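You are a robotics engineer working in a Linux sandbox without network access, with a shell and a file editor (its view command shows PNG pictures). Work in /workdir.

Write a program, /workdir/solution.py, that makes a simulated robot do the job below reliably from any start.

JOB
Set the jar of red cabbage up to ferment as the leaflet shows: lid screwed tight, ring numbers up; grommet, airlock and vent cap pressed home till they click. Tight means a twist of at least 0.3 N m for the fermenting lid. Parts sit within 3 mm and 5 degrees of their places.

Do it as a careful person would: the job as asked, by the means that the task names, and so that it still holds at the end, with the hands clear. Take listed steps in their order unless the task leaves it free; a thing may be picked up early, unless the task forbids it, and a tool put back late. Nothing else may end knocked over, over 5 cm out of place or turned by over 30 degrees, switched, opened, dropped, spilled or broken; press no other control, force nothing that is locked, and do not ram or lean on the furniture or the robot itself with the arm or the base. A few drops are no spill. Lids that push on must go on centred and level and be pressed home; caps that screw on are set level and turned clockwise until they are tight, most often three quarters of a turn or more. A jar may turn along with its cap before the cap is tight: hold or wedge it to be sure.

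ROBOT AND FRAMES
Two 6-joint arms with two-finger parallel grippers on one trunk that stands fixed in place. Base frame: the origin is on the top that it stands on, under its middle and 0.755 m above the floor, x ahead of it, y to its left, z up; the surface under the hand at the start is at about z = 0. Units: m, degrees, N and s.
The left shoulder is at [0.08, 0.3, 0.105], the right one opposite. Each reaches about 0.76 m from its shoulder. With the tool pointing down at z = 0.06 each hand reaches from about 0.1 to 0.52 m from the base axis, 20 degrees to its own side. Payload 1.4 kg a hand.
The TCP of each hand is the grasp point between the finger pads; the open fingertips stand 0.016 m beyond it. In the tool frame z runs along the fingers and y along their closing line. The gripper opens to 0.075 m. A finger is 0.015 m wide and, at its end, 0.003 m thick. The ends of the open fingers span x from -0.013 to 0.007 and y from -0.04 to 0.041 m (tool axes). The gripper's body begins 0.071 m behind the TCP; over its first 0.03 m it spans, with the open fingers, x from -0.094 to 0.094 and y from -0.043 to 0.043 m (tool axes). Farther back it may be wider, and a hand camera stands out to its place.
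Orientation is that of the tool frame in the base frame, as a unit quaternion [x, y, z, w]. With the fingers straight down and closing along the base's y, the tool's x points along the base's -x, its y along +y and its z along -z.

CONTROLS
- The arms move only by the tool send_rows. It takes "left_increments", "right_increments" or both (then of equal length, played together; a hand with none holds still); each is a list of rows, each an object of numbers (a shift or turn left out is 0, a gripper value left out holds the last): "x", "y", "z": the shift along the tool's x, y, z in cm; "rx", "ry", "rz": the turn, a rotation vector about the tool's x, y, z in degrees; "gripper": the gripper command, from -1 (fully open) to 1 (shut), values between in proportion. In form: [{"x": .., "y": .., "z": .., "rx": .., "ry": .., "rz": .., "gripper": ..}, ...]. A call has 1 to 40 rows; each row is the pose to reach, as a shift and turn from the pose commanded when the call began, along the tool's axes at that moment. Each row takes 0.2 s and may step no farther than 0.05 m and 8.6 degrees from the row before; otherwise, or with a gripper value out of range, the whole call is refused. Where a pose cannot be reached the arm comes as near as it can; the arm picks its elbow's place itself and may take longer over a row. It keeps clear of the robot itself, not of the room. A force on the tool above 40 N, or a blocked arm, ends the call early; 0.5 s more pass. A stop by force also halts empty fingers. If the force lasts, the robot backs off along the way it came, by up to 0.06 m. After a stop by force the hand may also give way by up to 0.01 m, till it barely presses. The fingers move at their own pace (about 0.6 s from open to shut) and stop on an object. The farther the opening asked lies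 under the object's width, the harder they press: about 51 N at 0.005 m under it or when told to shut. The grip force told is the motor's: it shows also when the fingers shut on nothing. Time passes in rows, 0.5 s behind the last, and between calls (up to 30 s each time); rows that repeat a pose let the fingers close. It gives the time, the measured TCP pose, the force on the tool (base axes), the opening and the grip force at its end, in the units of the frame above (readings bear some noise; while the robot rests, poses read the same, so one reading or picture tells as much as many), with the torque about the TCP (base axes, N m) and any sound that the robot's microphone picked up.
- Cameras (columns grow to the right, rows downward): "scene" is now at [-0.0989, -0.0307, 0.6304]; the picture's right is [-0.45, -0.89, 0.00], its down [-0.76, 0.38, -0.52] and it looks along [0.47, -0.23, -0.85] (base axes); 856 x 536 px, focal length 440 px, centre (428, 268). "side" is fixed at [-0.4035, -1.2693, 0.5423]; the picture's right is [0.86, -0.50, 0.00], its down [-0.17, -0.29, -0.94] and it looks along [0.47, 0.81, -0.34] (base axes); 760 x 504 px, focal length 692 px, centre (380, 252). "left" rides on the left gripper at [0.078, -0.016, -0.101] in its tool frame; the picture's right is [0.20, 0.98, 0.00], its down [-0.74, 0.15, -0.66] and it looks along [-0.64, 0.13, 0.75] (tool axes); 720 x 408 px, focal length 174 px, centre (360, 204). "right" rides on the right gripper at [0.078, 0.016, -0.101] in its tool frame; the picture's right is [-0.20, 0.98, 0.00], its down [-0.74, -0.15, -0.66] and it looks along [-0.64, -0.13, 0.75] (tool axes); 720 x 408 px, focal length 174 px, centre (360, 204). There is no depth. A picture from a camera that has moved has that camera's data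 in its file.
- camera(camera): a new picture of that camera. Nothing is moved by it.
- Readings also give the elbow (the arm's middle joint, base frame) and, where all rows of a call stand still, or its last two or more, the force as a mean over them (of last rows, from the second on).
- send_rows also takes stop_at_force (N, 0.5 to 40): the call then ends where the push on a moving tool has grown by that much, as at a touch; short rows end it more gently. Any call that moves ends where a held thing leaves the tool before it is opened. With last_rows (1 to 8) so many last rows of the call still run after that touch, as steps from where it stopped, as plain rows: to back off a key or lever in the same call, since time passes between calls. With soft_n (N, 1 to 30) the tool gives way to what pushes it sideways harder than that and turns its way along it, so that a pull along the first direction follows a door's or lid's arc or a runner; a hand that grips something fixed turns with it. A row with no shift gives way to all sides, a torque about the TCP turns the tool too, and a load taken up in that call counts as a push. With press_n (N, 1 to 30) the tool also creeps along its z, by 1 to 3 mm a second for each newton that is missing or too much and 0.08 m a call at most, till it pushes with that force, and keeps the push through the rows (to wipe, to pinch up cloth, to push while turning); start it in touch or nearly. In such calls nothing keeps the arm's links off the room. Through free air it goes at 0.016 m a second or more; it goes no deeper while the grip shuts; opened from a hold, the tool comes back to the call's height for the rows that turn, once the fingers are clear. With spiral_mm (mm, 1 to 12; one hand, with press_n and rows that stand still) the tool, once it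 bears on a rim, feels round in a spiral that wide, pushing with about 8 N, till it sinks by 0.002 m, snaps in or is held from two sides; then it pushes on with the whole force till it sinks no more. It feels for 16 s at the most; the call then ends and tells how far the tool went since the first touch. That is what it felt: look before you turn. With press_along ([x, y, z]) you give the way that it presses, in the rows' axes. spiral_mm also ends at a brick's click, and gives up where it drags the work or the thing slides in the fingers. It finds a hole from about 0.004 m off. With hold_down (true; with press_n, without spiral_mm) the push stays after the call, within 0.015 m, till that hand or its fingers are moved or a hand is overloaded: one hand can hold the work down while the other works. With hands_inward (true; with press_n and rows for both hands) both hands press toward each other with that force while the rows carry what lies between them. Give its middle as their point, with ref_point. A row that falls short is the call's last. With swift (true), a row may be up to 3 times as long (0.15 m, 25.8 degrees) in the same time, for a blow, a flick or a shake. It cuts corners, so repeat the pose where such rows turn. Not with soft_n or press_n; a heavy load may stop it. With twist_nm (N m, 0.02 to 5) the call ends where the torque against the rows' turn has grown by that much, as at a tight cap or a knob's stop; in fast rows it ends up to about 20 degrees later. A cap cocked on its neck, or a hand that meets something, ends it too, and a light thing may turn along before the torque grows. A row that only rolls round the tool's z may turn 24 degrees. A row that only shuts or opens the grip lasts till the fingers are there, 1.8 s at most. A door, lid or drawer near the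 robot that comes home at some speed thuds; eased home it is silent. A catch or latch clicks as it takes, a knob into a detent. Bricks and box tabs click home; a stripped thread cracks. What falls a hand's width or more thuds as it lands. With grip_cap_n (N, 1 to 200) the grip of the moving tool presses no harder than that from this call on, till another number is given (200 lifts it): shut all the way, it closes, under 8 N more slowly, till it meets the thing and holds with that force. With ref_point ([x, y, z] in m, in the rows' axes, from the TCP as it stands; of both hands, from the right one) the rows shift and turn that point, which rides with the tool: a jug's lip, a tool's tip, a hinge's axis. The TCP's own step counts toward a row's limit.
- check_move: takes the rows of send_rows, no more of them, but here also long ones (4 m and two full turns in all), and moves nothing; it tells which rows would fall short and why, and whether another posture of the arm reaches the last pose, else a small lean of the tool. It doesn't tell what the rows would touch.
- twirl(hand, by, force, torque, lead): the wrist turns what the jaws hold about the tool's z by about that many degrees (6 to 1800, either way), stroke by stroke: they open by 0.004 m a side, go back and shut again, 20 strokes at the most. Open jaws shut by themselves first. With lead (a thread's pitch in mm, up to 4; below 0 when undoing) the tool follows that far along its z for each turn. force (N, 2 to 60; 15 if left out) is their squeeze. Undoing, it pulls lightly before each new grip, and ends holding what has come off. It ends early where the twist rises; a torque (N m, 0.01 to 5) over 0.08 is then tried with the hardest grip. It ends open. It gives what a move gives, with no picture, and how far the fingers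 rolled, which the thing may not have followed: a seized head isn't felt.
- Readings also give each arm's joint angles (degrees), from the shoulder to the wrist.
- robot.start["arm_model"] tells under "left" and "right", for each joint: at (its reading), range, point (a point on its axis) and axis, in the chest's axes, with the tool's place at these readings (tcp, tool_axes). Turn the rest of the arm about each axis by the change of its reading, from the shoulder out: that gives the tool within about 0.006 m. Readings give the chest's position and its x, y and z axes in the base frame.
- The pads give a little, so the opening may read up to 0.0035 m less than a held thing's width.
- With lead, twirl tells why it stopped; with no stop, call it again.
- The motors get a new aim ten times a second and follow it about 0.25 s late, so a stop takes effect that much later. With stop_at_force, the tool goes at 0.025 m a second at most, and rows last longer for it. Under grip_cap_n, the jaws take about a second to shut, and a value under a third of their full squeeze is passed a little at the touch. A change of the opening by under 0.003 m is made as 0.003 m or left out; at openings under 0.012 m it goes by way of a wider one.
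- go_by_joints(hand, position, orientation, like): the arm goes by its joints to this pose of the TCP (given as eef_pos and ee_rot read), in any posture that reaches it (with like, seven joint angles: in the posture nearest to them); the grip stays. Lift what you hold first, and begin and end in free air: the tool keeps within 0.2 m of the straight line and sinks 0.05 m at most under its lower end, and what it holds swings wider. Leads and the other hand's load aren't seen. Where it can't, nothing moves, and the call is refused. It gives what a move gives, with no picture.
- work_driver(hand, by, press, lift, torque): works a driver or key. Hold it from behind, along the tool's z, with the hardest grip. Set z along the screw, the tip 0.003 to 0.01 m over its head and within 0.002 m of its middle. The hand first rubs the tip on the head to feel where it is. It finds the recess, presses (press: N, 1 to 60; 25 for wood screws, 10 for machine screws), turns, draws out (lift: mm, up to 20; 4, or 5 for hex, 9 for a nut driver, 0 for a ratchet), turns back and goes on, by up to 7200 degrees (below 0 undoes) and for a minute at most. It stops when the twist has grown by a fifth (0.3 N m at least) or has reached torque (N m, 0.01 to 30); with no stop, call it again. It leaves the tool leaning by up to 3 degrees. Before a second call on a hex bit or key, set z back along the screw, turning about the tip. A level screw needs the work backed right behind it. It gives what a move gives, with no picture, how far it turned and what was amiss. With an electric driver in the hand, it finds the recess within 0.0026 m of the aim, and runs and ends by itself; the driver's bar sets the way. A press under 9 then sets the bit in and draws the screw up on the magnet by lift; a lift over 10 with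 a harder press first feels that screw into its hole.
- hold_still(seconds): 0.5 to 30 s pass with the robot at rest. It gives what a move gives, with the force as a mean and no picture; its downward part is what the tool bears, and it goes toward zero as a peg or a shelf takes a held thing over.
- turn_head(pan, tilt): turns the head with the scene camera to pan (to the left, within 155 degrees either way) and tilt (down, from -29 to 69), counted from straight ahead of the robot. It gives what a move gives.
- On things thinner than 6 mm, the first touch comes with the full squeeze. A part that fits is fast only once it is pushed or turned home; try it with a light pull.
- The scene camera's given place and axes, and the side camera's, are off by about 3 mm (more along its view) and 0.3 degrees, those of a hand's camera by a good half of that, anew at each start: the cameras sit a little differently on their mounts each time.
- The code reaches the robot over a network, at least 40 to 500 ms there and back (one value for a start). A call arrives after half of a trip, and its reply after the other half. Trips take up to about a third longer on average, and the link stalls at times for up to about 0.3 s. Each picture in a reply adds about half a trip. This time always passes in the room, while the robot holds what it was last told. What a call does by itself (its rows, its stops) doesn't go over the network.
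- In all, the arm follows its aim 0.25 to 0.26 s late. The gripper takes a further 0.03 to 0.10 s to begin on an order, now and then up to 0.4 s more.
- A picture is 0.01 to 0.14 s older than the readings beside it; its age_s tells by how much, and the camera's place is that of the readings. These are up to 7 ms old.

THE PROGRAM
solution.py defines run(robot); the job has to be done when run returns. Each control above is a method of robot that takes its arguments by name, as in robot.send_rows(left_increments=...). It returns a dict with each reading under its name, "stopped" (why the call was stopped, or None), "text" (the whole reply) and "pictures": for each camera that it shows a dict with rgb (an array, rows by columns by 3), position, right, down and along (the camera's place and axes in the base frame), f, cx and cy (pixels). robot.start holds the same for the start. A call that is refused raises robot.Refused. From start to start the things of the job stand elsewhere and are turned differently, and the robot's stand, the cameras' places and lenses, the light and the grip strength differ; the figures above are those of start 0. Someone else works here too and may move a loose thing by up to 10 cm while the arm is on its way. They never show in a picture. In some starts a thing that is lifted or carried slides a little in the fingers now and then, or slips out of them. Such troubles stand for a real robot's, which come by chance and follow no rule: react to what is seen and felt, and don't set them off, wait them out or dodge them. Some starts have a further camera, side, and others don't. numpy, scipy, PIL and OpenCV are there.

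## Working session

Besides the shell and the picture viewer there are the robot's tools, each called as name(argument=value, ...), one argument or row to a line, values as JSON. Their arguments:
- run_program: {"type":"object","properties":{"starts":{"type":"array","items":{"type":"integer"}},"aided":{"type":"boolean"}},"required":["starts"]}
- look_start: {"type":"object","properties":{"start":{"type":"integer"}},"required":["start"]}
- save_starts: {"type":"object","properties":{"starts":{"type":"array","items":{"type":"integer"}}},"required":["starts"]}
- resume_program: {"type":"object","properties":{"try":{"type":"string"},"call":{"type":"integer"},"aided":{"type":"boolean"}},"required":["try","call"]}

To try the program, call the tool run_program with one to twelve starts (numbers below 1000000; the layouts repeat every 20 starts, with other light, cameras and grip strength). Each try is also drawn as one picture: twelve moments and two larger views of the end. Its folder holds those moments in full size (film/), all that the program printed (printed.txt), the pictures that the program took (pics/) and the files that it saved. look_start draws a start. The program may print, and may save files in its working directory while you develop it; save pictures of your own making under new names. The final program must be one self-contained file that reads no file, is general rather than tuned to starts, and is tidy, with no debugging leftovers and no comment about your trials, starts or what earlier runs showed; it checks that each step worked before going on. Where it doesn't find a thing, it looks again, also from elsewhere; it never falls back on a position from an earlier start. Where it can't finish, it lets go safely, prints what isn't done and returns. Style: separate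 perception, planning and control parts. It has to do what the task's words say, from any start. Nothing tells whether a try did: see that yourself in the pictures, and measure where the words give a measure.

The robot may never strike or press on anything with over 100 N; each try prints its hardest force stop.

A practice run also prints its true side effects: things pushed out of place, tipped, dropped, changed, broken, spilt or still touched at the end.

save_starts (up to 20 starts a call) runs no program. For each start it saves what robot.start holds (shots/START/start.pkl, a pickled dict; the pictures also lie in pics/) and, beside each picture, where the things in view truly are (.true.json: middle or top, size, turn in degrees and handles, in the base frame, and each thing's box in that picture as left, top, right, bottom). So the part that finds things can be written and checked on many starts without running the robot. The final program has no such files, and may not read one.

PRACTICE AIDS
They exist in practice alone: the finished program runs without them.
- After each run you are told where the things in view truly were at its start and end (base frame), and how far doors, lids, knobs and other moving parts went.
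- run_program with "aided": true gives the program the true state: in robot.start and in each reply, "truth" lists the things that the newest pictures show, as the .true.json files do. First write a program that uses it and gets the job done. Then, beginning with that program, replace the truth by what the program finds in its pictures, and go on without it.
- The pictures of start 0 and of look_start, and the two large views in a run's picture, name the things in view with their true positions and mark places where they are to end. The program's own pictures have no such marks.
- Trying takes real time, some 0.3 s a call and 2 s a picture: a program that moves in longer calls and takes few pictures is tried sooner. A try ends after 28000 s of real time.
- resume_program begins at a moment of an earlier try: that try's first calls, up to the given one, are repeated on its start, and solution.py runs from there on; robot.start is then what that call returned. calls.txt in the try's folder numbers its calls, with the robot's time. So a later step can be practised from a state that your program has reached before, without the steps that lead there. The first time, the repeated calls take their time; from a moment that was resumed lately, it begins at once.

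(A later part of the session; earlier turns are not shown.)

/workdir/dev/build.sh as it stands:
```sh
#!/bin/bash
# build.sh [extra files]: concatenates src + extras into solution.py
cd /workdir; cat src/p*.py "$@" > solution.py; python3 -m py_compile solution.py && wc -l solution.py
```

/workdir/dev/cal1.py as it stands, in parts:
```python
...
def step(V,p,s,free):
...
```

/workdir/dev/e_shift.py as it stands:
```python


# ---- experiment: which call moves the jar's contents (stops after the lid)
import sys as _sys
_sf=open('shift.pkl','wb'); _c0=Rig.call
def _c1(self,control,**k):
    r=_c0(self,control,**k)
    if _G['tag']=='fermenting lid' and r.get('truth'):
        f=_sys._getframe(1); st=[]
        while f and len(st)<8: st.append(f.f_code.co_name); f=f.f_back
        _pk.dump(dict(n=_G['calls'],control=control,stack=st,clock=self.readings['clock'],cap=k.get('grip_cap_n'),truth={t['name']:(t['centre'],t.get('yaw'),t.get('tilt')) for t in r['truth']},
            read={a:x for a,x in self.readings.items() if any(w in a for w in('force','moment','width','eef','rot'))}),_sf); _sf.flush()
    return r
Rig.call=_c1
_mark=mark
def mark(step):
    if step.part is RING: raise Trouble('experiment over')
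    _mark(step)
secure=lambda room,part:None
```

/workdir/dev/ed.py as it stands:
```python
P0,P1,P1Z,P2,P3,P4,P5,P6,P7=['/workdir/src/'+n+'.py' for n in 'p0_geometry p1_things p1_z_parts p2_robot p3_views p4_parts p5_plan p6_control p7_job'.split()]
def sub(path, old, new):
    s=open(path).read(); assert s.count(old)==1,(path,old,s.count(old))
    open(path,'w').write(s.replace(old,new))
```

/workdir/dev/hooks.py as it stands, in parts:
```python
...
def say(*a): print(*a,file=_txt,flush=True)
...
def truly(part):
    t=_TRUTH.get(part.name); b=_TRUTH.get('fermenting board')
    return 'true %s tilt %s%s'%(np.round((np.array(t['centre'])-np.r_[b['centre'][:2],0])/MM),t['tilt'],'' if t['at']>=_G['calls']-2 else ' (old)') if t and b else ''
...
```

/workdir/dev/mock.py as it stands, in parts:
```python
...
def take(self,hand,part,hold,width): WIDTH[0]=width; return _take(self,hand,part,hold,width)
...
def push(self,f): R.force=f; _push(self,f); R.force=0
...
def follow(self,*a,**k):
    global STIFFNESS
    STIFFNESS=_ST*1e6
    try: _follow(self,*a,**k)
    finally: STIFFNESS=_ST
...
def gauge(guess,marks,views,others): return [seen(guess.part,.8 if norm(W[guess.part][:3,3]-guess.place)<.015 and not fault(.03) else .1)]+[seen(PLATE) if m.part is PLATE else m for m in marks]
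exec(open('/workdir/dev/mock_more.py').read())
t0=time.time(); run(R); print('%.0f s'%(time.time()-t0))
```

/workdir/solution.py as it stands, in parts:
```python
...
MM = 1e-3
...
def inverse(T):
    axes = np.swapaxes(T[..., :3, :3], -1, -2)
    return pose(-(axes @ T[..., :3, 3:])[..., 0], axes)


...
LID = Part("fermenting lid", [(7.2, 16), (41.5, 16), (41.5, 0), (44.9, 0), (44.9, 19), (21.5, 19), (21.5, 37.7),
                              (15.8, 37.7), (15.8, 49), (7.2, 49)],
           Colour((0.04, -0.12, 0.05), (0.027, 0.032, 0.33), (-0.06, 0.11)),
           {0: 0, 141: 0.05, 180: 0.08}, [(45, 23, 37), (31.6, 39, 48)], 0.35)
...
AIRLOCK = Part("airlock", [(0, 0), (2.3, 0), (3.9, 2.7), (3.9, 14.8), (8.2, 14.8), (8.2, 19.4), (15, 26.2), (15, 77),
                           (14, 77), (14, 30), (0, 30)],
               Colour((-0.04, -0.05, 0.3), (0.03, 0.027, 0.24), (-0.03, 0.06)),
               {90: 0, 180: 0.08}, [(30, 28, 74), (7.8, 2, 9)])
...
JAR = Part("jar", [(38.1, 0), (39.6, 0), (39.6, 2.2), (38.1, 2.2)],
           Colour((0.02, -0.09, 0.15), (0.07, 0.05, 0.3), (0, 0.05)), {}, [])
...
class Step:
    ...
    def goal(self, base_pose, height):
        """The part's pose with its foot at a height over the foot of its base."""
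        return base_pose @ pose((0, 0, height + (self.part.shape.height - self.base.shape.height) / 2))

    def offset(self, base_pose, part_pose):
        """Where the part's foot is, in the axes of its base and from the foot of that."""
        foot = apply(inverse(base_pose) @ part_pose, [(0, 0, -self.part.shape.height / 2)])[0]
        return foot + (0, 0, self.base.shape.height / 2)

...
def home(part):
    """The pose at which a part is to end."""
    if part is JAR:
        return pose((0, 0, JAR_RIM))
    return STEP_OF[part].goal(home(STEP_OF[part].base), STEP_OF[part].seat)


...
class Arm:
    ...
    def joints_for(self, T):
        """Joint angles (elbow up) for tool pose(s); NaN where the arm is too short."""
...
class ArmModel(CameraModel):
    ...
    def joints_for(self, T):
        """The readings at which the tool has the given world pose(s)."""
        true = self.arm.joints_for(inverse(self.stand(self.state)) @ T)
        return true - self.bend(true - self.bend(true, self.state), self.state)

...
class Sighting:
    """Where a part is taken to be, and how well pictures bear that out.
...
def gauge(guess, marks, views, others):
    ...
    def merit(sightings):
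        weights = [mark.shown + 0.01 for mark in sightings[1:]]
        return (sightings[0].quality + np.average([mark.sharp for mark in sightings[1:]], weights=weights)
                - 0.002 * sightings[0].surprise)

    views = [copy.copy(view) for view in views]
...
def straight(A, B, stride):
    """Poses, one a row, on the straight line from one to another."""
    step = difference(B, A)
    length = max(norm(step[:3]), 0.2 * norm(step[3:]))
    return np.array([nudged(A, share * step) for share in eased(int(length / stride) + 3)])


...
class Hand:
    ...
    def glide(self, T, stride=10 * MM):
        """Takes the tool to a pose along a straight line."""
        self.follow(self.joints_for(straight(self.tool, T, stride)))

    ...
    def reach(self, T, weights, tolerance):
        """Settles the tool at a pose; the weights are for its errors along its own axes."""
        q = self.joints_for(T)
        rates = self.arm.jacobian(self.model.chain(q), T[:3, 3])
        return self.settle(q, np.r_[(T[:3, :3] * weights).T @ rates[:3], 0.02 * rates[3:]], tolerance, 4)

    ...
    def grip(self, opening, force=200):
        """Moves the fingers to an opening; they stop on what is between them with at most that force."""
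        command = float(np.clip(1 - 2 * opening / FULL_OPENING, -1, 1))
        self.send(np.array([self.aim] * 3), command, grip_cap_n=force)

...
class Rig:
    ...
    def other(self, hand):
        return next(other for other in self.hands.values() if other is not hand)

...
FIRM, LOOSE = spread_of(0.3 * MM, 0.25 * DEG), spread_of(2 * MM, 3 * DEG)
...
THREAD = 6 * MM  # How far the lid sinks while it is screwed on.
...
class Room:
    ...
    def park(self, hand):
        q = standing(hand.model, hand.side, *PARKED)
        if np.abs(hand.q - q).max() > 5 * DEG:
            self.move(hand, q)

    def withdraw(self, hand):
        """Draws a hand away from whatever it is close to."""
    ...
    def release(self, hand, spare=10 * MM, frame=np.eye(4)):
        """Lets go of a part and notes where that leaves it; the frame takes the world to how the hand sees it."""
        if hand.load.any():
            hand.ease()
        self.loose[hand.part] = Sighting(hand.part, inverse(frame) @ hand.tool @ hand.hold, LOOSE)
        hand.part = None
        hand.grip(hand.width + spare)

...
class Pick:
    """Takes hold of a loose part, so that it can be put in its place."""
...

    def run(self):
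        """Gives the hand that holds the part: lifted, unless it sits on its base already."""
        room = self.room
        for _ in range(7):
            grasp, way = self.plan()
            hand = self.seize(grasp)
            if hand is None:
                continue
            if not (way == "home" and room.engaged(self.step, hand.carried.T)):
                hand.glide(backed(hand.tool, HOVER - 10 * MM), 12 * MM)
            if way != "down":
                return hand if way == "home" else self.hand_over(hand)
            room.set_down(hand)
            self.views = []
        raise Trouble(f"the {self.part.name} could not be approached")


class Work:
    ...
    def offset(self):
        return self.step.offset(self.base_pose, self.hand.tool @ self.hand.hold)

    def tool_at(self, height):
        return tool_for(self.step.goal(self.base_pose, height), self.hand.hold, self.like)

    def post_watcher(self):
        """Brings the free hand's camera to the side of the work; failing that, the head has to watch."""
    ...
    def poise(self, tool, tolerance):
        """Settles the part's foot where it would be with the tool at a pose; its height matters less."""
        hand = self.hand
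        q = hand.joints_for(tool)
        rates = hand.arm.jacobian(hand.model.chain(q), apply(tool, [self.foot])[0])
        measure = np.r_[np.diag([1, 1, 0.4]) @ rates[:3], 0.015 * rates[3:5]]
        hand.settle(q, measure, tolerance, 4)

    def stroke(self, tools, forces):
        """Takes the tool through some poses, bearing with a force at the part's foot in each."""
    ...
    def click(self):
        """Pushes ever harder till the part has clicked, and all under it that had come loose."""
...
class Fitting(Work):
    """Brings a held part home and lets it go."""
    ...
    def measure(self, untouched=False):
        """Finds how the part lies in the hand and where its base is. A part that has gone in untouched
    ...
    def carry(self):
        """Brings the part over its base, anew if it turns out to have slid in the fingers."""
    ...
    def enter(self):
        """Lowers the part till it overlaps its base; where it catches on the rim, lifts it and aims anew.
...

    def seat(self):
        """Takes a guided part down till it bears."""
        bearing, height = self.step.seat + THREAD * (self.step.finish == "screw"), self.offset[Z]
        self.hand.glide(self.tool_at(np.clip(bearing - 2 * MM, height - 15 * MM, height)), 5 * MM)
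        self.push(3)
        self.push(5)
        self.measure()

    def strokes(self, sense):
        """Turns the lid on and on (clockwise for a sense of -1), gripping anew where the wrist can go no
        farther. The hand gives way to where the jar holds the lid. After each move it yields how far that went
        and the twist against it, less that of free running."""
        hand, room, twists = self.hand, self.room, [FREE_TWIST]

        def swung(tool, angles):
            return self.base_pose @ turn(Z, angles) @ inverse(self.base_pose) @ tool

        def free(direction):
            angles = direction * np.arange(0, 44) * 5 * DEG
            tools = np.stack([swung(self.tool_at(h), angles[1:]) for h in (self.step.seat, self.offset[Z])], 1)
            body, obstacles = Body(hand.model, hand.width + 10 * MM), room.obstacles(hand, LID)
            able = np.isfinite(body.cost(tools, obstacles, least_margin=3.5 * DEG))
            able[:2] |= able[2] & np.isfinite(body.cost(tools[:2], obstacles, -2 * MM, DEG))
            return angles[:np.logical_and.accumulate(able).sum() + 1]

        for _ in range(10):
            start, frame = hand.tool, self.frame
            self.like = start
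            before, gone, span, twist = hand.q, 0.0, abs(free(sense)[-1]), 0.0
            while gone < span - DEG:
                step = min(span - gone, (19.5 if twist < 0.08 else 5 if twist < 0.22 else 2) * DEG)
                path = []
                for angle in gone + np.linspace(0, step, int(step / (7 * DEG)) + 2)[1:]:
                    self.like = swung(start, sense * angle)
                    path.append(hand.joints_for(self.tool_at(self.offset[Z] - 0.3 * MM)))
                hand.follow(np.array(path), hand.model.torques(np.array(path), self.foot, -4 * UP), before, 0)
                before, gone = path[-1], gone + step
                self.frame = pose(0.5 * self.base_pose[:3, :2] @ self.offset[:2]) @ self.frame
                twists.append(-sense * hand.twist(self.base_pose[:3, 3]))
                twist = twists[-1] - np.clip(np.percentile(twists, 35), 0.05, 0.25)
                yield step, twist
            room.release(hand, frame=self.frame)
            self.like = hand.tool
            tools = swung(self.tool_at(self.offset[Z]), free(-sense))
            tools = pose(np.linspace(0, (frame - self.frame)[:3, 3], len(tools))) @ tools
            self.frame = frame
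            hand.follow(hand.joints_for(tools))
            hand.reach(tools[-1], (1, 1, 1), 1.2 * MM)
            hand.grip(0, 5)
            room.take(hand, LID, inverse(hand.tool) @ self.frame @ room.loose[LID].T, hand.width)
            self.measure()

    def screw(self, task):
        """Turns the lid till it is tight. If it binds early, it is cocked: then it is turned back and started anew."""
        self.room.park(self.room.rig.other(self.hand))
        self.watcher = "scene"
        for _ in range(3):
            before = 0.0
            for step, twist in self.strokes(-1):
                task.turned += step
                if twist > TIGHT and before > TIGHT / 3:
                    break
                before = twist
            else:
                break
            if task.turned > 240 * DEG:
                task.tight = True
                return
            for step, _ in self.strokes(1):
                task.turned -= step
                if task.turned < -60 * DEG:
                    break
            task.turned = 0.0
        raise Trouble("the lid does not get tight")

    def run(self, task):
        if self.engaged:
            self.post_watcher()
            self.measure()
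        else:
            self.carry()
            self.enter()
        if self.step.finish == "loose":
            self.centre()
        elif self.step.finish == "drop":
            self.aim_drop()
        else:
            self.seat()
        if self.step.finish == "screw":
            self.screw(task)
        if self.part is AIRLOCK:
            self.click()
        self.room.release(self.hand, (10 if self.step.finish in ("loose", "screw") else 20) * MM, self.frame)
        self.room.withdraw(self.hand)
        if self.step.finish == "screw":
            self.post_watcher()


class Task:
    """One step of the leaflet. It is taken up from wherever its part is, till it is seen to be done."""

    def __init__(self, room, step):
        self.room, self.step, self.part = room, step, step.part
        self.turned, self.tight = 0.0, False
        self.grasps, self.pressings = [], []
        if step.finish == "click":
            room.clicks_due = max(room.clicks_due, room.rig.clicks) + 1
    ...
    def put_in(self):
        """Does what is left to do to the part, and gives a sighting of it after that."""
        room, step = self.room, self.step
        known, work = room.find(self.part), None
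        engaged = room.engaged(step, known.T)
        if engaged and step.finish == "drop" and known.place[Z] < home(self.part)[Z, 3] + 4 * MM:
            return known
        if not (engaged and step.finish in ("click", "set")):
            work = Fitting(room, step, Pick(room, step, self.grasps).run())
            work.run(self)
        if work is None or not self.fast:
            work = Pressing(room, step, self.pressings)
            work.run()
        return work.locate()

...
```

```bash
cd /workdir
python3 - <<'EOF'
import sys; sys.path.insert(0,'/workdir/dev')
from ed import *
s=open(P7).read()
a=s.index('    def seat(self):'); b=s.index('class Task:')
new='''    def seat(self):
        """Takes a guided part down till it bears."""
        height = self.offset[Z]
        self.hand.glide(self.tool_at(np.clip(self.step.seat - 2 * MM, height - 15 * MM, height)), 5 * MM)
        self.push(3)
        self.push(5)
        self.measure()

    def bring(self):
        """Gets the part into its base, or over it, unless it is there already."""
        if self.engaged:
            self.post_watcher()
            self.measure()
        else:
            self.carry()
            self.enter()

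    def leave(self, spare):
        self.room.release(self.hand, spare, self.frame)
        self.room.withdraw(self.hand)

    def run(self):
        self.bring()
        {"loose": self.centre, "drop": self.aim_drop}.get(self.step.finish, self.seat)()
        if self.part is AIRLOCK:
            self.click()
        self.leave((10 if self.step.finish == "loose" else 20) * MM)


class Screwing(Fitting):
    """Brings the held lid onto the jar and screws it tight. It keeps its task's count of how far it has turned."""

    def __init__(self, room, task, hand):
        super().__init__(room, task.step, hand)
        self.task, self.first_hold = task, hand.hold

    def try_straight(self):
        """Aims from a height at which the jar's rim still shows, and stops short of the thread."""
        entry = self.step.entry
        self.hand.glide(self.tool_at(entry + 12 * MM), 6 * MM)
        self.measure()
        self.hand.glide(self.tool_at(entry + 4 * MM), 6 * MM)
        self.poise(self.tool_at(entry + 3 * MM), 0.4 * MM)
        self.stroke([self.tool_at(entry - depth * MM) for depth in (2, 4.5)], np.zeros((2, 3)))

    def take_again(self, tools):
        """Takes the open fingers through some poses and shuts them on the lid, gently at first."""
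        hand, room = self.hand, self.room
        hand.follow(hand.joints_for(tools))
        hand.reach(tools[-1], (1, 1, 1), 1.2 * MM)
        hand.grip(0, 5)
        room.take(hand, LID, inverse(hand.tool) @ self.frame @ room.loose[LID].T, hand.width)
        self.measure()

    def seat(self):
        """Lets the lid settle on the thread by itself. Held, it would jerk the jar into line as the thread
        catches, and that shifts the plate and the weight."""
        hand, height = self.hand, min(self.offset[Z], self.step.seat + THREAD)
        self.room.release(hand, frame=self.frame)
        say("  let go", truly(LID))  # DEV
        self.room.loose[LID] = Sighting(LID, self.step.goal(home(JAR), height), LOOSE)
        hand.hold = self.first_hold
        self.take_again(straight(hand.tool, self.tool_at(height), 5 * MM))

'''
st=s[s.index('    def strokes(self, sense):'):s.index('    def run(self, task):')]
old_tail='''            hand.follow(hand.joints_for(tools))
            hand.reach(tools[-1], (1, 1, 1), 1.2 * MM)
            hand.grip(0, 5)
            room.take(hand, LID, inverse(hand.tool) @ self.frame @ room.loose[LID].T, hand.width)
            self.measure()
'''
assert old_tail in st
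st=st.replace(old_tail,'            self.take_again(tools)\n').replace('def screw(self, task):','def screw(self):').replace('''        self.room.park(self.room.rig.other(self.hand))
        self.watcher = "scene"
''','''        self.room.park(self.room.rig.other(self.hand))
        task, self.watcher = self.task, "scene"
''')
new+=st+'''    def run(self):
        self.bring()
        self.seat()
        self.screw()
        self.leave(10 * MM)
        self.post_watcher()


'''
open(P7,'w').write(s[:a]+new+s[b:])
sub(P7,'''            work = Fitting(room, step, Pick(room, step, self.grasps).run())
            work.run(self)
''','''            hand = Pick(room, step, self.grasps).run()
            work = Screwing(room, self, hand) if step.finish == "screw" else Fitting(room, step, hand)
            work.run()
''')
sub(P4,'''        weights = [mark.shown + 0.01 for mark in sightings[1:]]
        return (sightings[0].quality + np.average([mark.sharp for mark in sightings[1:]], weights=weights)
                - 0.002 * sightings[0].surprise)
''','''        sharp, shown = np.transpose([(mark.sharp, mark.shown) for mark in sightings[1:]] + [(0.6, 0.25)])
        return sightings[0].quality + np.average(sharp, weights=shown) - 0.002 * sightings[0].surprise
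''')
EOF
dev/build.sh dev/hooks.py dev/e_shift.py; cat dev/mock.py | head -30; cat dev/final.sh
```

```text
3206 solution.py
"""dry run of the job's logic: python3 dev/mock.py layout fault_rate seed [v]"""
import sys,glob,pickle,json,time
exec(''.join(open(f).read() for f in sorted(glob.glob('/workdir/src/p*.py'))))
np.set_printoptions(linewidth=200,precision=1,suppress=True)
L,RATE,SEED=int(sys.argv[1]),float(sys.argv[2]),int(sys.argv[3]); V=len(sys.argv)>4; rng=np.random.default_rng(SEED)
def say(*a):
    if V or str(a[0]).startswith(('TROUBLE','FAULT','==','  setting','  LOST')): print(*a,flush=True)
note=begin=lambda *a:None
tell=lambda s:np.round(s.place/MM); truly=lambda p:str(np.round(W[p][:3,3]/MM)); in_tool=lambda a,b:''
def mark(step): say('==',step.part.name,'calls',R.n); R.step=step
def finish(): print('END calls',R.n,np.array([norm((W[p]-home(p))[:3,3])/MM for p in STEP_OF]),'turn %.0f'%(R.turn/DEG),'snapped',len(R.snapped),'min gap %.0f'%(R.gap/MM))
st=pickle.load(open(f'/workdir/shots/{L}/start.pkl','rb'))
t={t['name']:t for c in('side','left','right','scene') for f in glob.glob(f'/workdir/shots/{L}/pics/000_{c}.true.json') for t in json.load(open(f))['things']}
b=np.array(t['fermenting board']['centre'])*(1,1,0)
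def true_pose(t):
    c=np.array(t['centre'])-b; tilt=t['tilt']*DEG
    if tilt>1: return along_axis(c,np.r_[-np.sin(tilt)*np.array([np.cos(t['yaw']*DEG),np.sin(t['yaw']*DEG)]),np.cos(tilt)])
    be=np.abs(c[:2])-BOARD_HALF; return along_axis(c,UP*np.cos(tilt)+np.eye(3)[be.argmax()]*np.sign(c)*np.sin(tilt))
W={p:true_pose(t[p.name]) for p in PARTS}
FRICTION=FRICTION*1e-3; _ST=STIFFNESS
def fault(k): return rng.uniform()<RATE*k
def scatter(p):
    for _ in range(99):
        spot=np.r_[rng.uniform(-100,100),rng.uniform(-290,290),0]*MM
        if norm(spot)>.12 and all(norm((W[o][:3,3]-spot)[:2])>.07 for o in W if o is not p): break
    g=ways_to_rest(p,spot); W[p]=g[rng.integers(len(g))][0]
class Robot:
    class Refused(Exception): pass
    def __init__(s):
        s.start=st; s.r={k:v for k,v in st.items() if k!='pictures'}; s.n=0; s.held={}; s.turn=0; s.snapped=set(); s.gap=1; s.step=None
#!/bin/bash
# final.sh: builds the tidy solution.py (no DEV lines)
cd /workdir; cat src/p*.py | grep -v '# DEV$' > solution.py; python3 -m py_compile solution.py && wc -l solution.py; grep -nE "\b(say|note|tell|truly|mark|begin|finish|in_tool)\(|DEV|debug" solution.py; awk 'length>125' solution.py | wc -l
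```

run_program(
  starts=[404,424,444,464,324,400,408,415],
  aided=true,
)

```text
start 404: the program ran to its end; ended at 330 s after 222 calls; force stops 0; side effects: none; picture: runs/049_start404/film.png
truly, at the start (base frame, m): press plate middle [0.249, 0.131, 0.033], turned -105.0 degrees; stoneware weight middle [0.449, 0.099, 0.022], turned 23.0 degrees; day counter ring middle [0.309, -0.301, 0.012], turned 92.0 degrees; airlock float middle [0.401, -0.055, 0.026], turned 75.0 degrees; fermenting lid middle [0.256, 0.261, 0.037], turned -11.0 degrees; grommet middle [0.209, -0.225, 0.021], turned 174.0 degrees; airlock middle [0.415, 0.006, 0.028], turned 134.0 degrees; vent cap middle [0.354, -0.194, 0.018], turned 120.0 degrees; salt shaker middle [0.566, -0.511, 0.06], turned -123.0 degrees; jar of red cabbage middle [0.3, 0.03, 0.075], turned -90.0 degrees; serving turntable middle [0.645, -0.435, 0.022], turned to -0.0 degrees (shut 0.0, open 360.0); fermenting board middle [0.3, 0.03, 0.019], turned -90.0 degrees; candlestick middle [0.677, 0.407, 0.07], turned -111.0 degrees; dinner candle middle [0.677, 0.408, 0.238], turned 74.0 degrees; leaflet middle [0.665, 0.1, 0.133], turned -90.0 degrees; pepper shaker middle [0.609, -0.539, 0.06], turned -123.0 degrees
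truly, at the end (base frame, m): press plate middle [0.301, 0.029, 0.113], turned -97.0 degrees; stoneware weight middle [0.301, 0.029, 0.111], turned -7.0 degrees; day counter ring middle [0.309, -0.301, 0.012], turned 92.0 degrees; airlock float middle [0.401, -0.055, 0.026], turned 75.0 degrees; fermenting lid middle [0.3, 0.03, 0.146], turned -136.0 degrees; grommet middle [0.209, -0.225, 0.021], turned 174.0 degrees; airlock middle [0.397, 0.029, 0.028], turned 129.0 degrees; vent cap middle [0.354, -0.194, 0.018], turned 120.0 degrees; salt shaker middle [0.566, -0.511, 0.06], turned -123.0 degrees; pepper shaker middle [0.609, -0.539, 0.06], turned -123.0 degrees; jar of red cabbage middle [0.3, 0.03, 0.075], turned -95.0 degrees; dinner candle middle [0.677, 0.408, 0.238], turned 74.0 degrees; fermenting board middle [0.3, 0.03, 0.019], turned -90.0 degrees; serving turntable middle [0.645, -0.435, 0.022], turned to -0.0 degrees (shut 0.0, open 360.0)
truly, parts that move: serving turntable turns from 0 (shut) to 360 (open) degrees: -0 at the start, -0 to -0 on the way, -0 at the end
Not done: day counter ring, grommet, airlock, airlock float, vent cap (experiment over)

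start 424: the program ran to its end; ended at 422 s after 203 calls; force stops 0; side effects: none; picture: runs/049_start424/film.png
truly, at the start (base frame, m): press plate middle [0.249, 0.131, 0.033], turned -105.0 degrees; stoneware weight middle [0.449, 0.099, 0.022], turned 23.0 degrees; day counter ring middle [0.309, -0.301, 0.012], turned 92.0 degrees; airlock float middle [0.401, -0.055, 0.026], turned 75.0 degrees; fermenting lid middle [0.256, 0.261, 0.037], turned -11.0 degrees; grommet middle [0.209, -0.225, 0.021], turned 174.0 degrees; airlock middle [0.415, 0.006, 0.028], turned 134.0 degrees; vent cap middle [0.354, -0.194, 0.018], turned 120.0 degrees; salt shaker middle [0.566, -0.511, 0.06], turned -123.0 degrees; jar of red cabbage middle [0.3, 0.03, 0.075], turned -90.0 degrees; serving turntable middle [0.645, -0.435, 0.022], turned to -0.0 degrees (shut 0.0, open 360.0); fermenting board middle [0.3, 0.03, 0.019], turned -90.0 degrees; candlestick middle [0.677, 0.407, 0.07], turned -111.0 degrees; dinner candle middle [0.677, 0.408, 0.238], turned 74.0 degrees; leaflet middle [0.665, 0.1, 0.133], turned -90.0 degrees; pepper shaker middle [0.609, -0.539, 0.06], turned -123.0 degrees
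truly, at the end (base frame, m): press plate middle [0.299, 0.031, 0.113], turned -106.0 degrees; stoneware weight middle [0.299, 0.03, 0.111], turned -24.0 degrees; day counter ring middle [0.309, -0.301, 0.012], turned 92.0 degrees; airlock float middle [0.401, -0.055, 0.026], turned 75.0 degrees; fermenting lid middle [0.3, 0.03, 0.146], turned -134.0 degrees; grommet middle [0.209, -0.225, 0.021], turned 174.0 degrees; airlock middle [0.396, 0.029, 0.028], turned 129.0 degrees; vent cap middle [0.354, -0.194, 0.018], turned 120.0 degrees; salt shaker middle [0.566, -0.511, 0.06], turned -123.0 degrees; pepper shaker middle [0.609, -0.539, 0.06], turned -123.0 degrees; jar of red cabbage middle [0.3, 0.03, 0.075], turned -93.0 degrees; dinner candle middle [0.677, 0.408, 0.238], turned 74.0 degrees; fermenting board middle [0.3, 0.03, 0.019], turned -90.0 degrees; serving turntable middle [0.645, -0.435, 0.022], turned to -0.0 degrees (shut 0.0, open 360.0)
truly, parts that move: serving turntable turns from 0 (shut) to 360 (open) degrees: -0 at the start, -0 to -0 on the way, -0 at the end
Not done: day counter ring, grommet, airlock, airlock float, vent cap (experiment over)

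start 444: the program ran to its end; ended at 356 s after 203 calls; force stops 0; side effects: none; picture: runs/049_start444/film.png
truly, at the start (base frame, m): press plate middle [0.249, 0.131, 0.033], turned -105.0 degrees; stoneware weight middle [0.449, 0.099, 0.022], turned 23.0 degrees; day counter ring middle [0.309, -0.301, 0.012], turned 92.0 degrees; airlock float middle [0.401, -0.055, 0.026], turned 75.0 degrees; fermenting lid middle [0.256, 0.261, 0.037], turned -11.0 degrees; grommet middle [0.209, -0.225, 0.021], turned 174.0 degrees; airlock middle [0.415, 0.006, 0.028], turned 134.0 degrees; vent cap middle [0.354, -0.194, 0.018], turned 120.0 degrees; salt shaker middle [0.566, -0.511, 0.06], turned -123.0 degrees; jar of red cabbage middle [0.3, 0.03, 0.075], turned -90.0 degrees; serving turntable middle [0.645, -0.435, 0.022], turned to -0.0 degrees (shut 0.0, open 360.0); fermenting board middle [0.3, 0.03, 0.019], turned -90.0 degrees; candlestick middle [0.677, 0.407, 0.07], turned -111.0 degrees; leaflet middle [0.665, 0.1, 0.133], turned -90.0 degrees; pepper shaker middle [0.609, -0.539, 0.06], turned -123.0 degrees; dinner candle middle [0.686, 0.571, 0.238], turned 72.0 degrees
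truly, at the end (base frame, m): press plate middle [0.3, 0.03, 0.113], turned -105.0 degrees; stoneware weight middle [0.302, 0.03, 0.111], turned -17.0 degrees; day counter ring middle [0.309, -0.301, 0.012], turned 92.0 degrees; airlock float middle [0.401, -0.055, 0.026], turned 75.0 degrees; fermenting lid middle [0.3, 0.03, 0.146], turned -132.0 degrees; grommet middle [0.209, -0.225, 0.021], turned 174.0 degrees; airlock middle [0.396, 0.029, 0.028], turned 129.0 degrees; vent cap middle [0.354, -0.194, 0.018], turned 120.0 degrees; salt shaker middle [0.566, -0.511, 0.06], turned -123.0 degrees; pepper shaker middle [0.609, -0.539, 0.06], turned -123.0 degrees; jar of red cabbage middle [0.3, 0.03, 0.075], turned -93.0 degrees; dinner candle middle [0.677, 0.408, 0.238], turned 74.0 degrees; fermenting board middle [0.3, 0.03, 0.019], turned -90.0 degrees; serving turntable middle [0.645, -0.435, 0.022], turned to -0.0 degrees (shut 0.0, open 360.0)
truly, parts that move: serving turntable turns from 0 (shut) to 360 (open) degrees: -0 at the start, -0 to -0 on the way, -0 at the end
Not done: day counter ring, grommet, airlock, airlock float, vent cap (experiment over)

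start 464: the program ran to its end; ended at 355 s after 195 calls; force stops 0; side effects: none; picture: runs/049_start464/film.png
truly, at the start (base frame, m): press plate middle [0.249, 0.131, 0.033], turned -105.0 degrees; stoneware weight middle [0.449, 0.099, 0.022], turned 23.0 degrees; day counter ring middle [0.309, -0.301, 0.012], turned 92.0 degrees; airlock float middle [0.401, -0.055, 0.026], turned 75.0 degrees; fermenting lid middle [0.256, 0.261, 0.037], turned -11.0 degrees; grommet middle [0.209, -0.225, 0.021], turned 174.0 degrees; airlock middle [0.415, 0.006, 0.028], turned 134.0 degrees; vent cap middle [0.354, -0.194, 0.018], turned 120.0 degrees; salt shaker middle [0.566, -0.511, 0.06], turned -123.0 degrees; jar of red cabbage middle [0.3, 0.03, 0.075], turned -90.0 degrees; serving turntable middle [0.645, -0.435, 0.022], turned to -0.0 degrees (shut 0.0, open 360.0); fermenting board middle [0.3, 0.03, 0.019], turned -90.0 degrees; candlestick middle [0.677, 0.407, 0.07], turned -111.0 degrees; dinner candle middle [0.677, 0.408, 0.238], turned 74.0 degrees; leaflet middle [0.665, 0.1, 0.133], turned -90.0 degrees; pepper shaker middle [0.609, -0.539, 0.06], turned -123.0 degrees
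truly, at the end (base frame, m): press plate middle [0.299, 0.03, 0.113], turned -106.0 degrees; stoneware weight middle [0.3, 0.03, 0.111], turned -14.0 degrees; day counter ring middle [0.309, -0.301, 0.012], turned 92.0 degrees; airlock float middle [0.401, -0.055, 0.026], turned 75.0 degrees; fermenting lid middle [0.3, 0.03, 0.146], turned 138.0 degrees; grommet middle [0.209, -0.225, 0.021], turned 174.0 degrees; airlock middle [0.397, 0.029, 0.028], turned 129.0 degrees; vent cap middle [0.354, -0.194, 0.018], turned 120.0 degrees; salt shaker middle [0.566, -0.511, 0.06], turned -123.0 degrees; pepper shaker middle [0.609, -0.539, 0.06], turned -123.0 degrees; jar of red cabbage middle [0.3, 0.03, 0.075], turned -95.0 degrees; dinner candle middle [0.677, 0.408, 0.238], turned 74.0 degrees; fermenting board middle [0.3, 0.03, 0.019], turned -90.0 degrees; serving turntable middle [0.645, -0.435, 0.022], turned to -0.0 degrees (shut 0.0, open 360.0)
truly, parts that move: serving turntable turns from 0 (shut) to 360 (open) degrees: -0 at the start, -0 to -0 on the way, -0 at the end
Not done: day counter ring, grommet, airlock, airlock float, vent cap (experiment over)

start 324: the program ran to its end; ended at 353 s after 206 calls; force stops 0; side effects: none; picture: runs/049_start324/film.png
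truly, at the start (base frame, m): press plate middle [0.249, 0.131, 0.033], turned -105.0 degrees; stoneware weight middle [0.449, 0.099, 0.022], turned 23.0 degrees; day counter ring middle [0.309, -0.301, 0.012], turned 92.0 degrees; airlock float middle [0.401, -0.055, 0.026], turned 75.0 degrees; fermenting lid middle [0.256, 0.261, 0.037], turned -11.0 degrees; grommet middle [0.209, -0.225, 0.021], turned 174.0 degrees; airlock middle [0.415, 0.006, 0.028], turned 134.0 degrees; vent cap middle [0.354, -0.194, 0.018], turned 120.0 degrees; salt shaker middle [0.566, -0.511, 0.06], turned -123.0 degrees; jar of red cabbage middle [0.3, 0.03, 0.075], turned -90.0 degrees; serving turntable middle [0.645, -0.435, 0.022], turned to -0.0 degrees (shut 0.0, open 360.0); fermenting board middle [0.3, 0.03, 0.019], turned -90.0 degrees; candlestick middle [0.677, 0.407, 0.07], turned -111.0 degrees; dinner candle middle [0.677, 0.408, 0.238], turned 74.0 degrees; leaflet middle [0.665, 0.1, 0.133], turned -90.0 degrees; pepper shaker middle [0.609, -0.539, 0.06], turned -123.0 degrees
truly, at the end (base frame, m): press plate middle [0.3, 0.03, 0.113], turned -107.0 degrees; stoneware weight middle [0.301, 0.03, 0.111], turned -11.0 degrees; day counter ring middle [0.309, -0.301, 0.012], turned 92.0 degrees; airlock float middle [0.401, -0.055, 0.026], turned 75.0 degrees; fermenting lid middle [0.3, 0.03, 0.146], turned 139.0 degrees; grommet middle [0.209, -0.225, 0.021], turned 174.0 degrees; airlock middle [0.396, 0.029, 0.028], turned 129.0 degrees; vent cap middle [0.354, -0.194, 0.018], turned 120.0 degrees; salt shaker middle [0.566, -0.511, 0.06], turned -123.0 degrees; pepper shaker middle [0.609, -0.539, 0.06], turned -123.0 degrees; jar of red cabbage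 middle [0.3, 0.03, 0.075], turned -94.0 degrees; dinner candle middle [0.677, 0.408, 0.238], turned 74.0 degrees; fermenting board middle [0.3, 0.03, 0.019], turned -90.0 degrees; serving turntable middle [0.645, -0.435, 0.022], turned to -0.0 degrees (shut 0.0, open 360.0)
truly, parts that move: serving turntable turns from 0 (shut) to 360 (open) degrees: -0 at the start, -0 to -0 on the way, -0 at the end
Not done: day counter ring, grommet, airlock, airlock float, vent cap (experiment over)

start 400: the program ran to its end; ended at 312 s after 192 calls; force stops 0; side effects: none; picture: runs/049_start400/film.png
truly, at the start (base frame, m): press plate middle [0.163, 0.039, 0.029], turned 141.0 degrees; stoneware weight middle [0.359, -0.071, 0.028], turned 69.0 degrees; day counter ring middle [0.288, -0.486, 0.015], turned 140.0 degrees; airlock float middle [0.201, -0.357, 0.026], turned -103.0 degrees; fermenting lid middle [0.305, 0.135, 0.037], turned -39.0 degrees; grommet middle [0.221, -0.143, 0.021], turned 6.0 degrees; airlock middle [0.246, -0.627, 0.016], turned -76.0 degrees; vent cap middle [0.426, -0.2, 0.015], turned -26.0 degrees; jar of red cabbage middle [0.3, -0.17, 0.075], turned -90.0 degrees; fermenting board middle [0.3, -0.17, 0.019], turned -90.0 degrees; candlestick middle [0.648, 0.203, 0.07], turned -88.0 degrees; dinner candle middle [0.647, 0.204, 0.238], turned 97.0 degrees; candlestick middle [0.685, 0.363, 0.07], turned -95.0 degrees; dinner candle middle [0.684, 0.365, 0.238], turned 89.0 degrees; leaflet middle [0.665, -0.1, 0.133], turned -90.0 degrees; serving turntable middle [0.58, -0.618, 0.022], turned to -0.0 degrees (shut 0.0, open 360.0)
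truly, at the end (base frame, m): press plate middle [0.299, -0.17, 0.113], turned 32.0 degrees; stoneware weight middle [0.3, -0.17, 0.111], turned 134.0 degrees; day counter ring middle [0.288, -0.486, 0.015], turned 140.0 degrees; airlock float middle [0.201, -0.357, 0.026], turned -103.0 degrees; fermenting lid middle [0.3, -0.17, 0.146], turned 164.0 degrees; grommet middle [0.221, -0.143, 0.021], turned 6.0 degrees; airlock middle [0.246, -0.627, 0.016], turned -76.0 degrees; vent cap middle [0.426, -0.2, 0.015], turned -26.0 degrees; jar of red cabbage middle [0.3, -0.17, 0.075], turned -95.0 degrees; fermenting board middle [0.3, -0.17, 0.019], turned -90.0 degrees; serving turntable middle [0.58, -0.618, 0.022], turned to -0.0 degrees (shut 0.0, open 360.0); dinner candle middle [0.684, 0.365, 0.238], turned 89.0 degrees; dinner candle middle [0.647, 0.204, 0.238], turned 97.0 degrees
truly, parts that move: serving turntable turns from 0 (shut) to 360 (open) degrees: -0 at the start, -0 to -0 on the way, -0 at the end
Not done: day counter ring, grommet, airlock, airlock float, vent cap (experiment over)

start 408: the program ran to its end; ended at 319 s after 219 calls; force stops 0; side effects: none; picture: runs/049_start408/film.png
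truly, at the start (base frame, m): press plate middle [0.172, 0.162, 0.031], turned -137.0 degrees; stoneware weight middle [0.436, 0.004, 0.024], turned 69.0 degrees; day counter ring middle [0.304, -0.181, 0.017], turned 87.0 degrees; airlock float middle [0.236, -0.297, 0.026], turned -118.0 degrees; fermenting lid middle [0.295, 0.222, 0.037], turned -167.0 degrees; grommet middle [0.38, -0.135, 0.021], turned -121.0 degrees; airlock middle [0.254, 0.03, 0.028], turned 161.0 degrees; vent cap middle [0.381, -0.368, 0.018], turned 59.0 degrees; jar of red cabbage middle [0.3, -0.07, 0.075], turned -90.0 degrees; fermenting board middle [0.3, -0.07, 0.019], turned -90.0 degrees; candlestick middle [0.691, 0.287, 0.07], turned -75.0 degrees; dinner candle middle [0.69, 0.288, 0.238], turned 110.0 degrees; candlestick middle [0.663, 0.463, 0.07], turned -95.0 degrees; dinner candle middle [0.663, 0.464, 0.238], turned 90.0 degrees; leaflet middle [0.665, 0.0, 0.133], turned -90.0 degrees; serving turntable middle [0.662, -0.591, 0.022], turned to -0.0 degrees (shut 0.0, open 360.0)
truly, at the end (base frame, m): press plate middle [0.3, -0.069, 0.113], turned -79.0 degrees; stoneware weight middle [0.299, -0.07, 0.111], turned 43.0 degrees; day counter ring middle [0.304, -0.181, 0.017], turned 87.0 degrees; airlock float middle [0.236, -0.297, 0.026], turned -118.0 degrees; fermenting lid middle [0.3, -0.07, 0.146], turned 23.0 degrees; grommet middle [0.38, -0.135, 0.021], turned -121.0 degrees; airlock middle [0.254, 0.033, 0.028], turned 77.0 degrees; vent cap middle [0.381, -0.368, 0.018], turned 59.0 degrees; jar of red cabbage middle [0.3, -0.07, 0.075], turned -92.0 degrees; fermenting board middle [0.3, -0.07, 0.019], turned -90.0 degrees; dinner candle middle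 [0.663, 0.464, 0.238], turned 90.0 degrees; candlestick middle [0.663, 0.463, 0.07], turned -95.0 degrees
truly, parts that move: serving turntable turns from 0 (shut) to 360 (open) degrees: -0 at the start, -0 to -0 on the way, -0 at the end
Not done: day counter ring, grommet, airlock, airlock float, vent cap (experiment over)

start 415: the program ran to its end; ended at 425 s after 266 calls; force stops 0; side effects: none; picture: runs/049_start415/film.png
truly, at the start (base frame, m): press plate middle [0.182, 0.165, 0.033], turned -31.0 degrees; stoneware weight middle [0.388, 0.041, 0.028], turned 89.0 degrees; day counter ring middle [0.402, -0.117, 0.017], turned -9.0 degrees; airlock float middle [0.359, -0.294, 0.026], turned 113.0 degrees; fermenting lid middle [0.308, 0.234, 0.037], turned -66.0 degrees; grommet middle [0.365, -0.244, 0.021], turned -7.0 degrees; airlock middle [0.257, -0.219, 0.028], turned 175.0 degrees; vent cap middle [0.265, -0.404, 0.006], turned 62.0 degrees; jar of red cabbage middle [0.3, -0.07, 0.075], turned -90.0 degrees; candlestick middle [0.642, 0.295, 0.07], turned -63.0 degrees; dinner candle middle [0.641, 0.296, 0.238], turned 121.0 degrees; fermenting board middle [0.3, -0.07, 0.019], turned -90.0 degrees; candlestick middle [0.645, 0.461, 0.07], turned -93.0 degrees; dinner candle middle [0.645, 0.462, 0.238], turned 91.0 degrees; serving turntable middle [0.638, -0.537, 0.022], turned to -0.0 degrees (shut 0.0, open 360.0); leaflet middle [0.665, 0.0, 0.133], turned -90.0 degrees
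truly, at the end (base frame, m): press plate middle [0.299, -0.069, 0.113], turned -60.0 degrees; stoneware weight middle [0.3, -0.07, 0.111], turned 86.0 degrees; day counter ring middle [0.402, -0.117, 0.017], turned -9.0 degrees; airlock float middle [0.359, -0.294, 0.026], turned 113.0 degrees; fermenting lid middle [0.3, -0.07, 0.146], turned 123.0 degrees; grommet middle [0.365, -0.244, 0.021], turned -7.0 degrees; airlock middle [0.255, -0.22, 0.028], turned -152.0 degrees; vent cap middle [0.265, -0.404, 0.006], turned 62.0 degrees; jar of red cabbage middle [0.3, -0.07, 0.075], turned -93.0 degrees; fermenting board middle [0.3, -0.07, 0.019], turned -90.0 degrees; dinner candle middle [0.645, 0.462, 0.238], turned 91.0 degrees; dinner candle middle [0.641, 0.296, 0.238], turned 121.0 degrees; candlestick middle [0.645, 0.461, 0.07], turned -93.0 degrees; candlestick middle [0.642, 0.295, 0.07], turned -63.0 degrees; serving turntable middle [0.638, -0.537, 0.022], turned to -0.0 degrees (shut 0.0, open 360.0)
truly, parts that move: serving turntable turns from 0 (shut) to 360 (open) degrees: -0 at the start, -0 to -0 on the way, -0 at the end
Not done: day counter ring, grommet, airlock, airlock float, vent cap (experiment over)
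```

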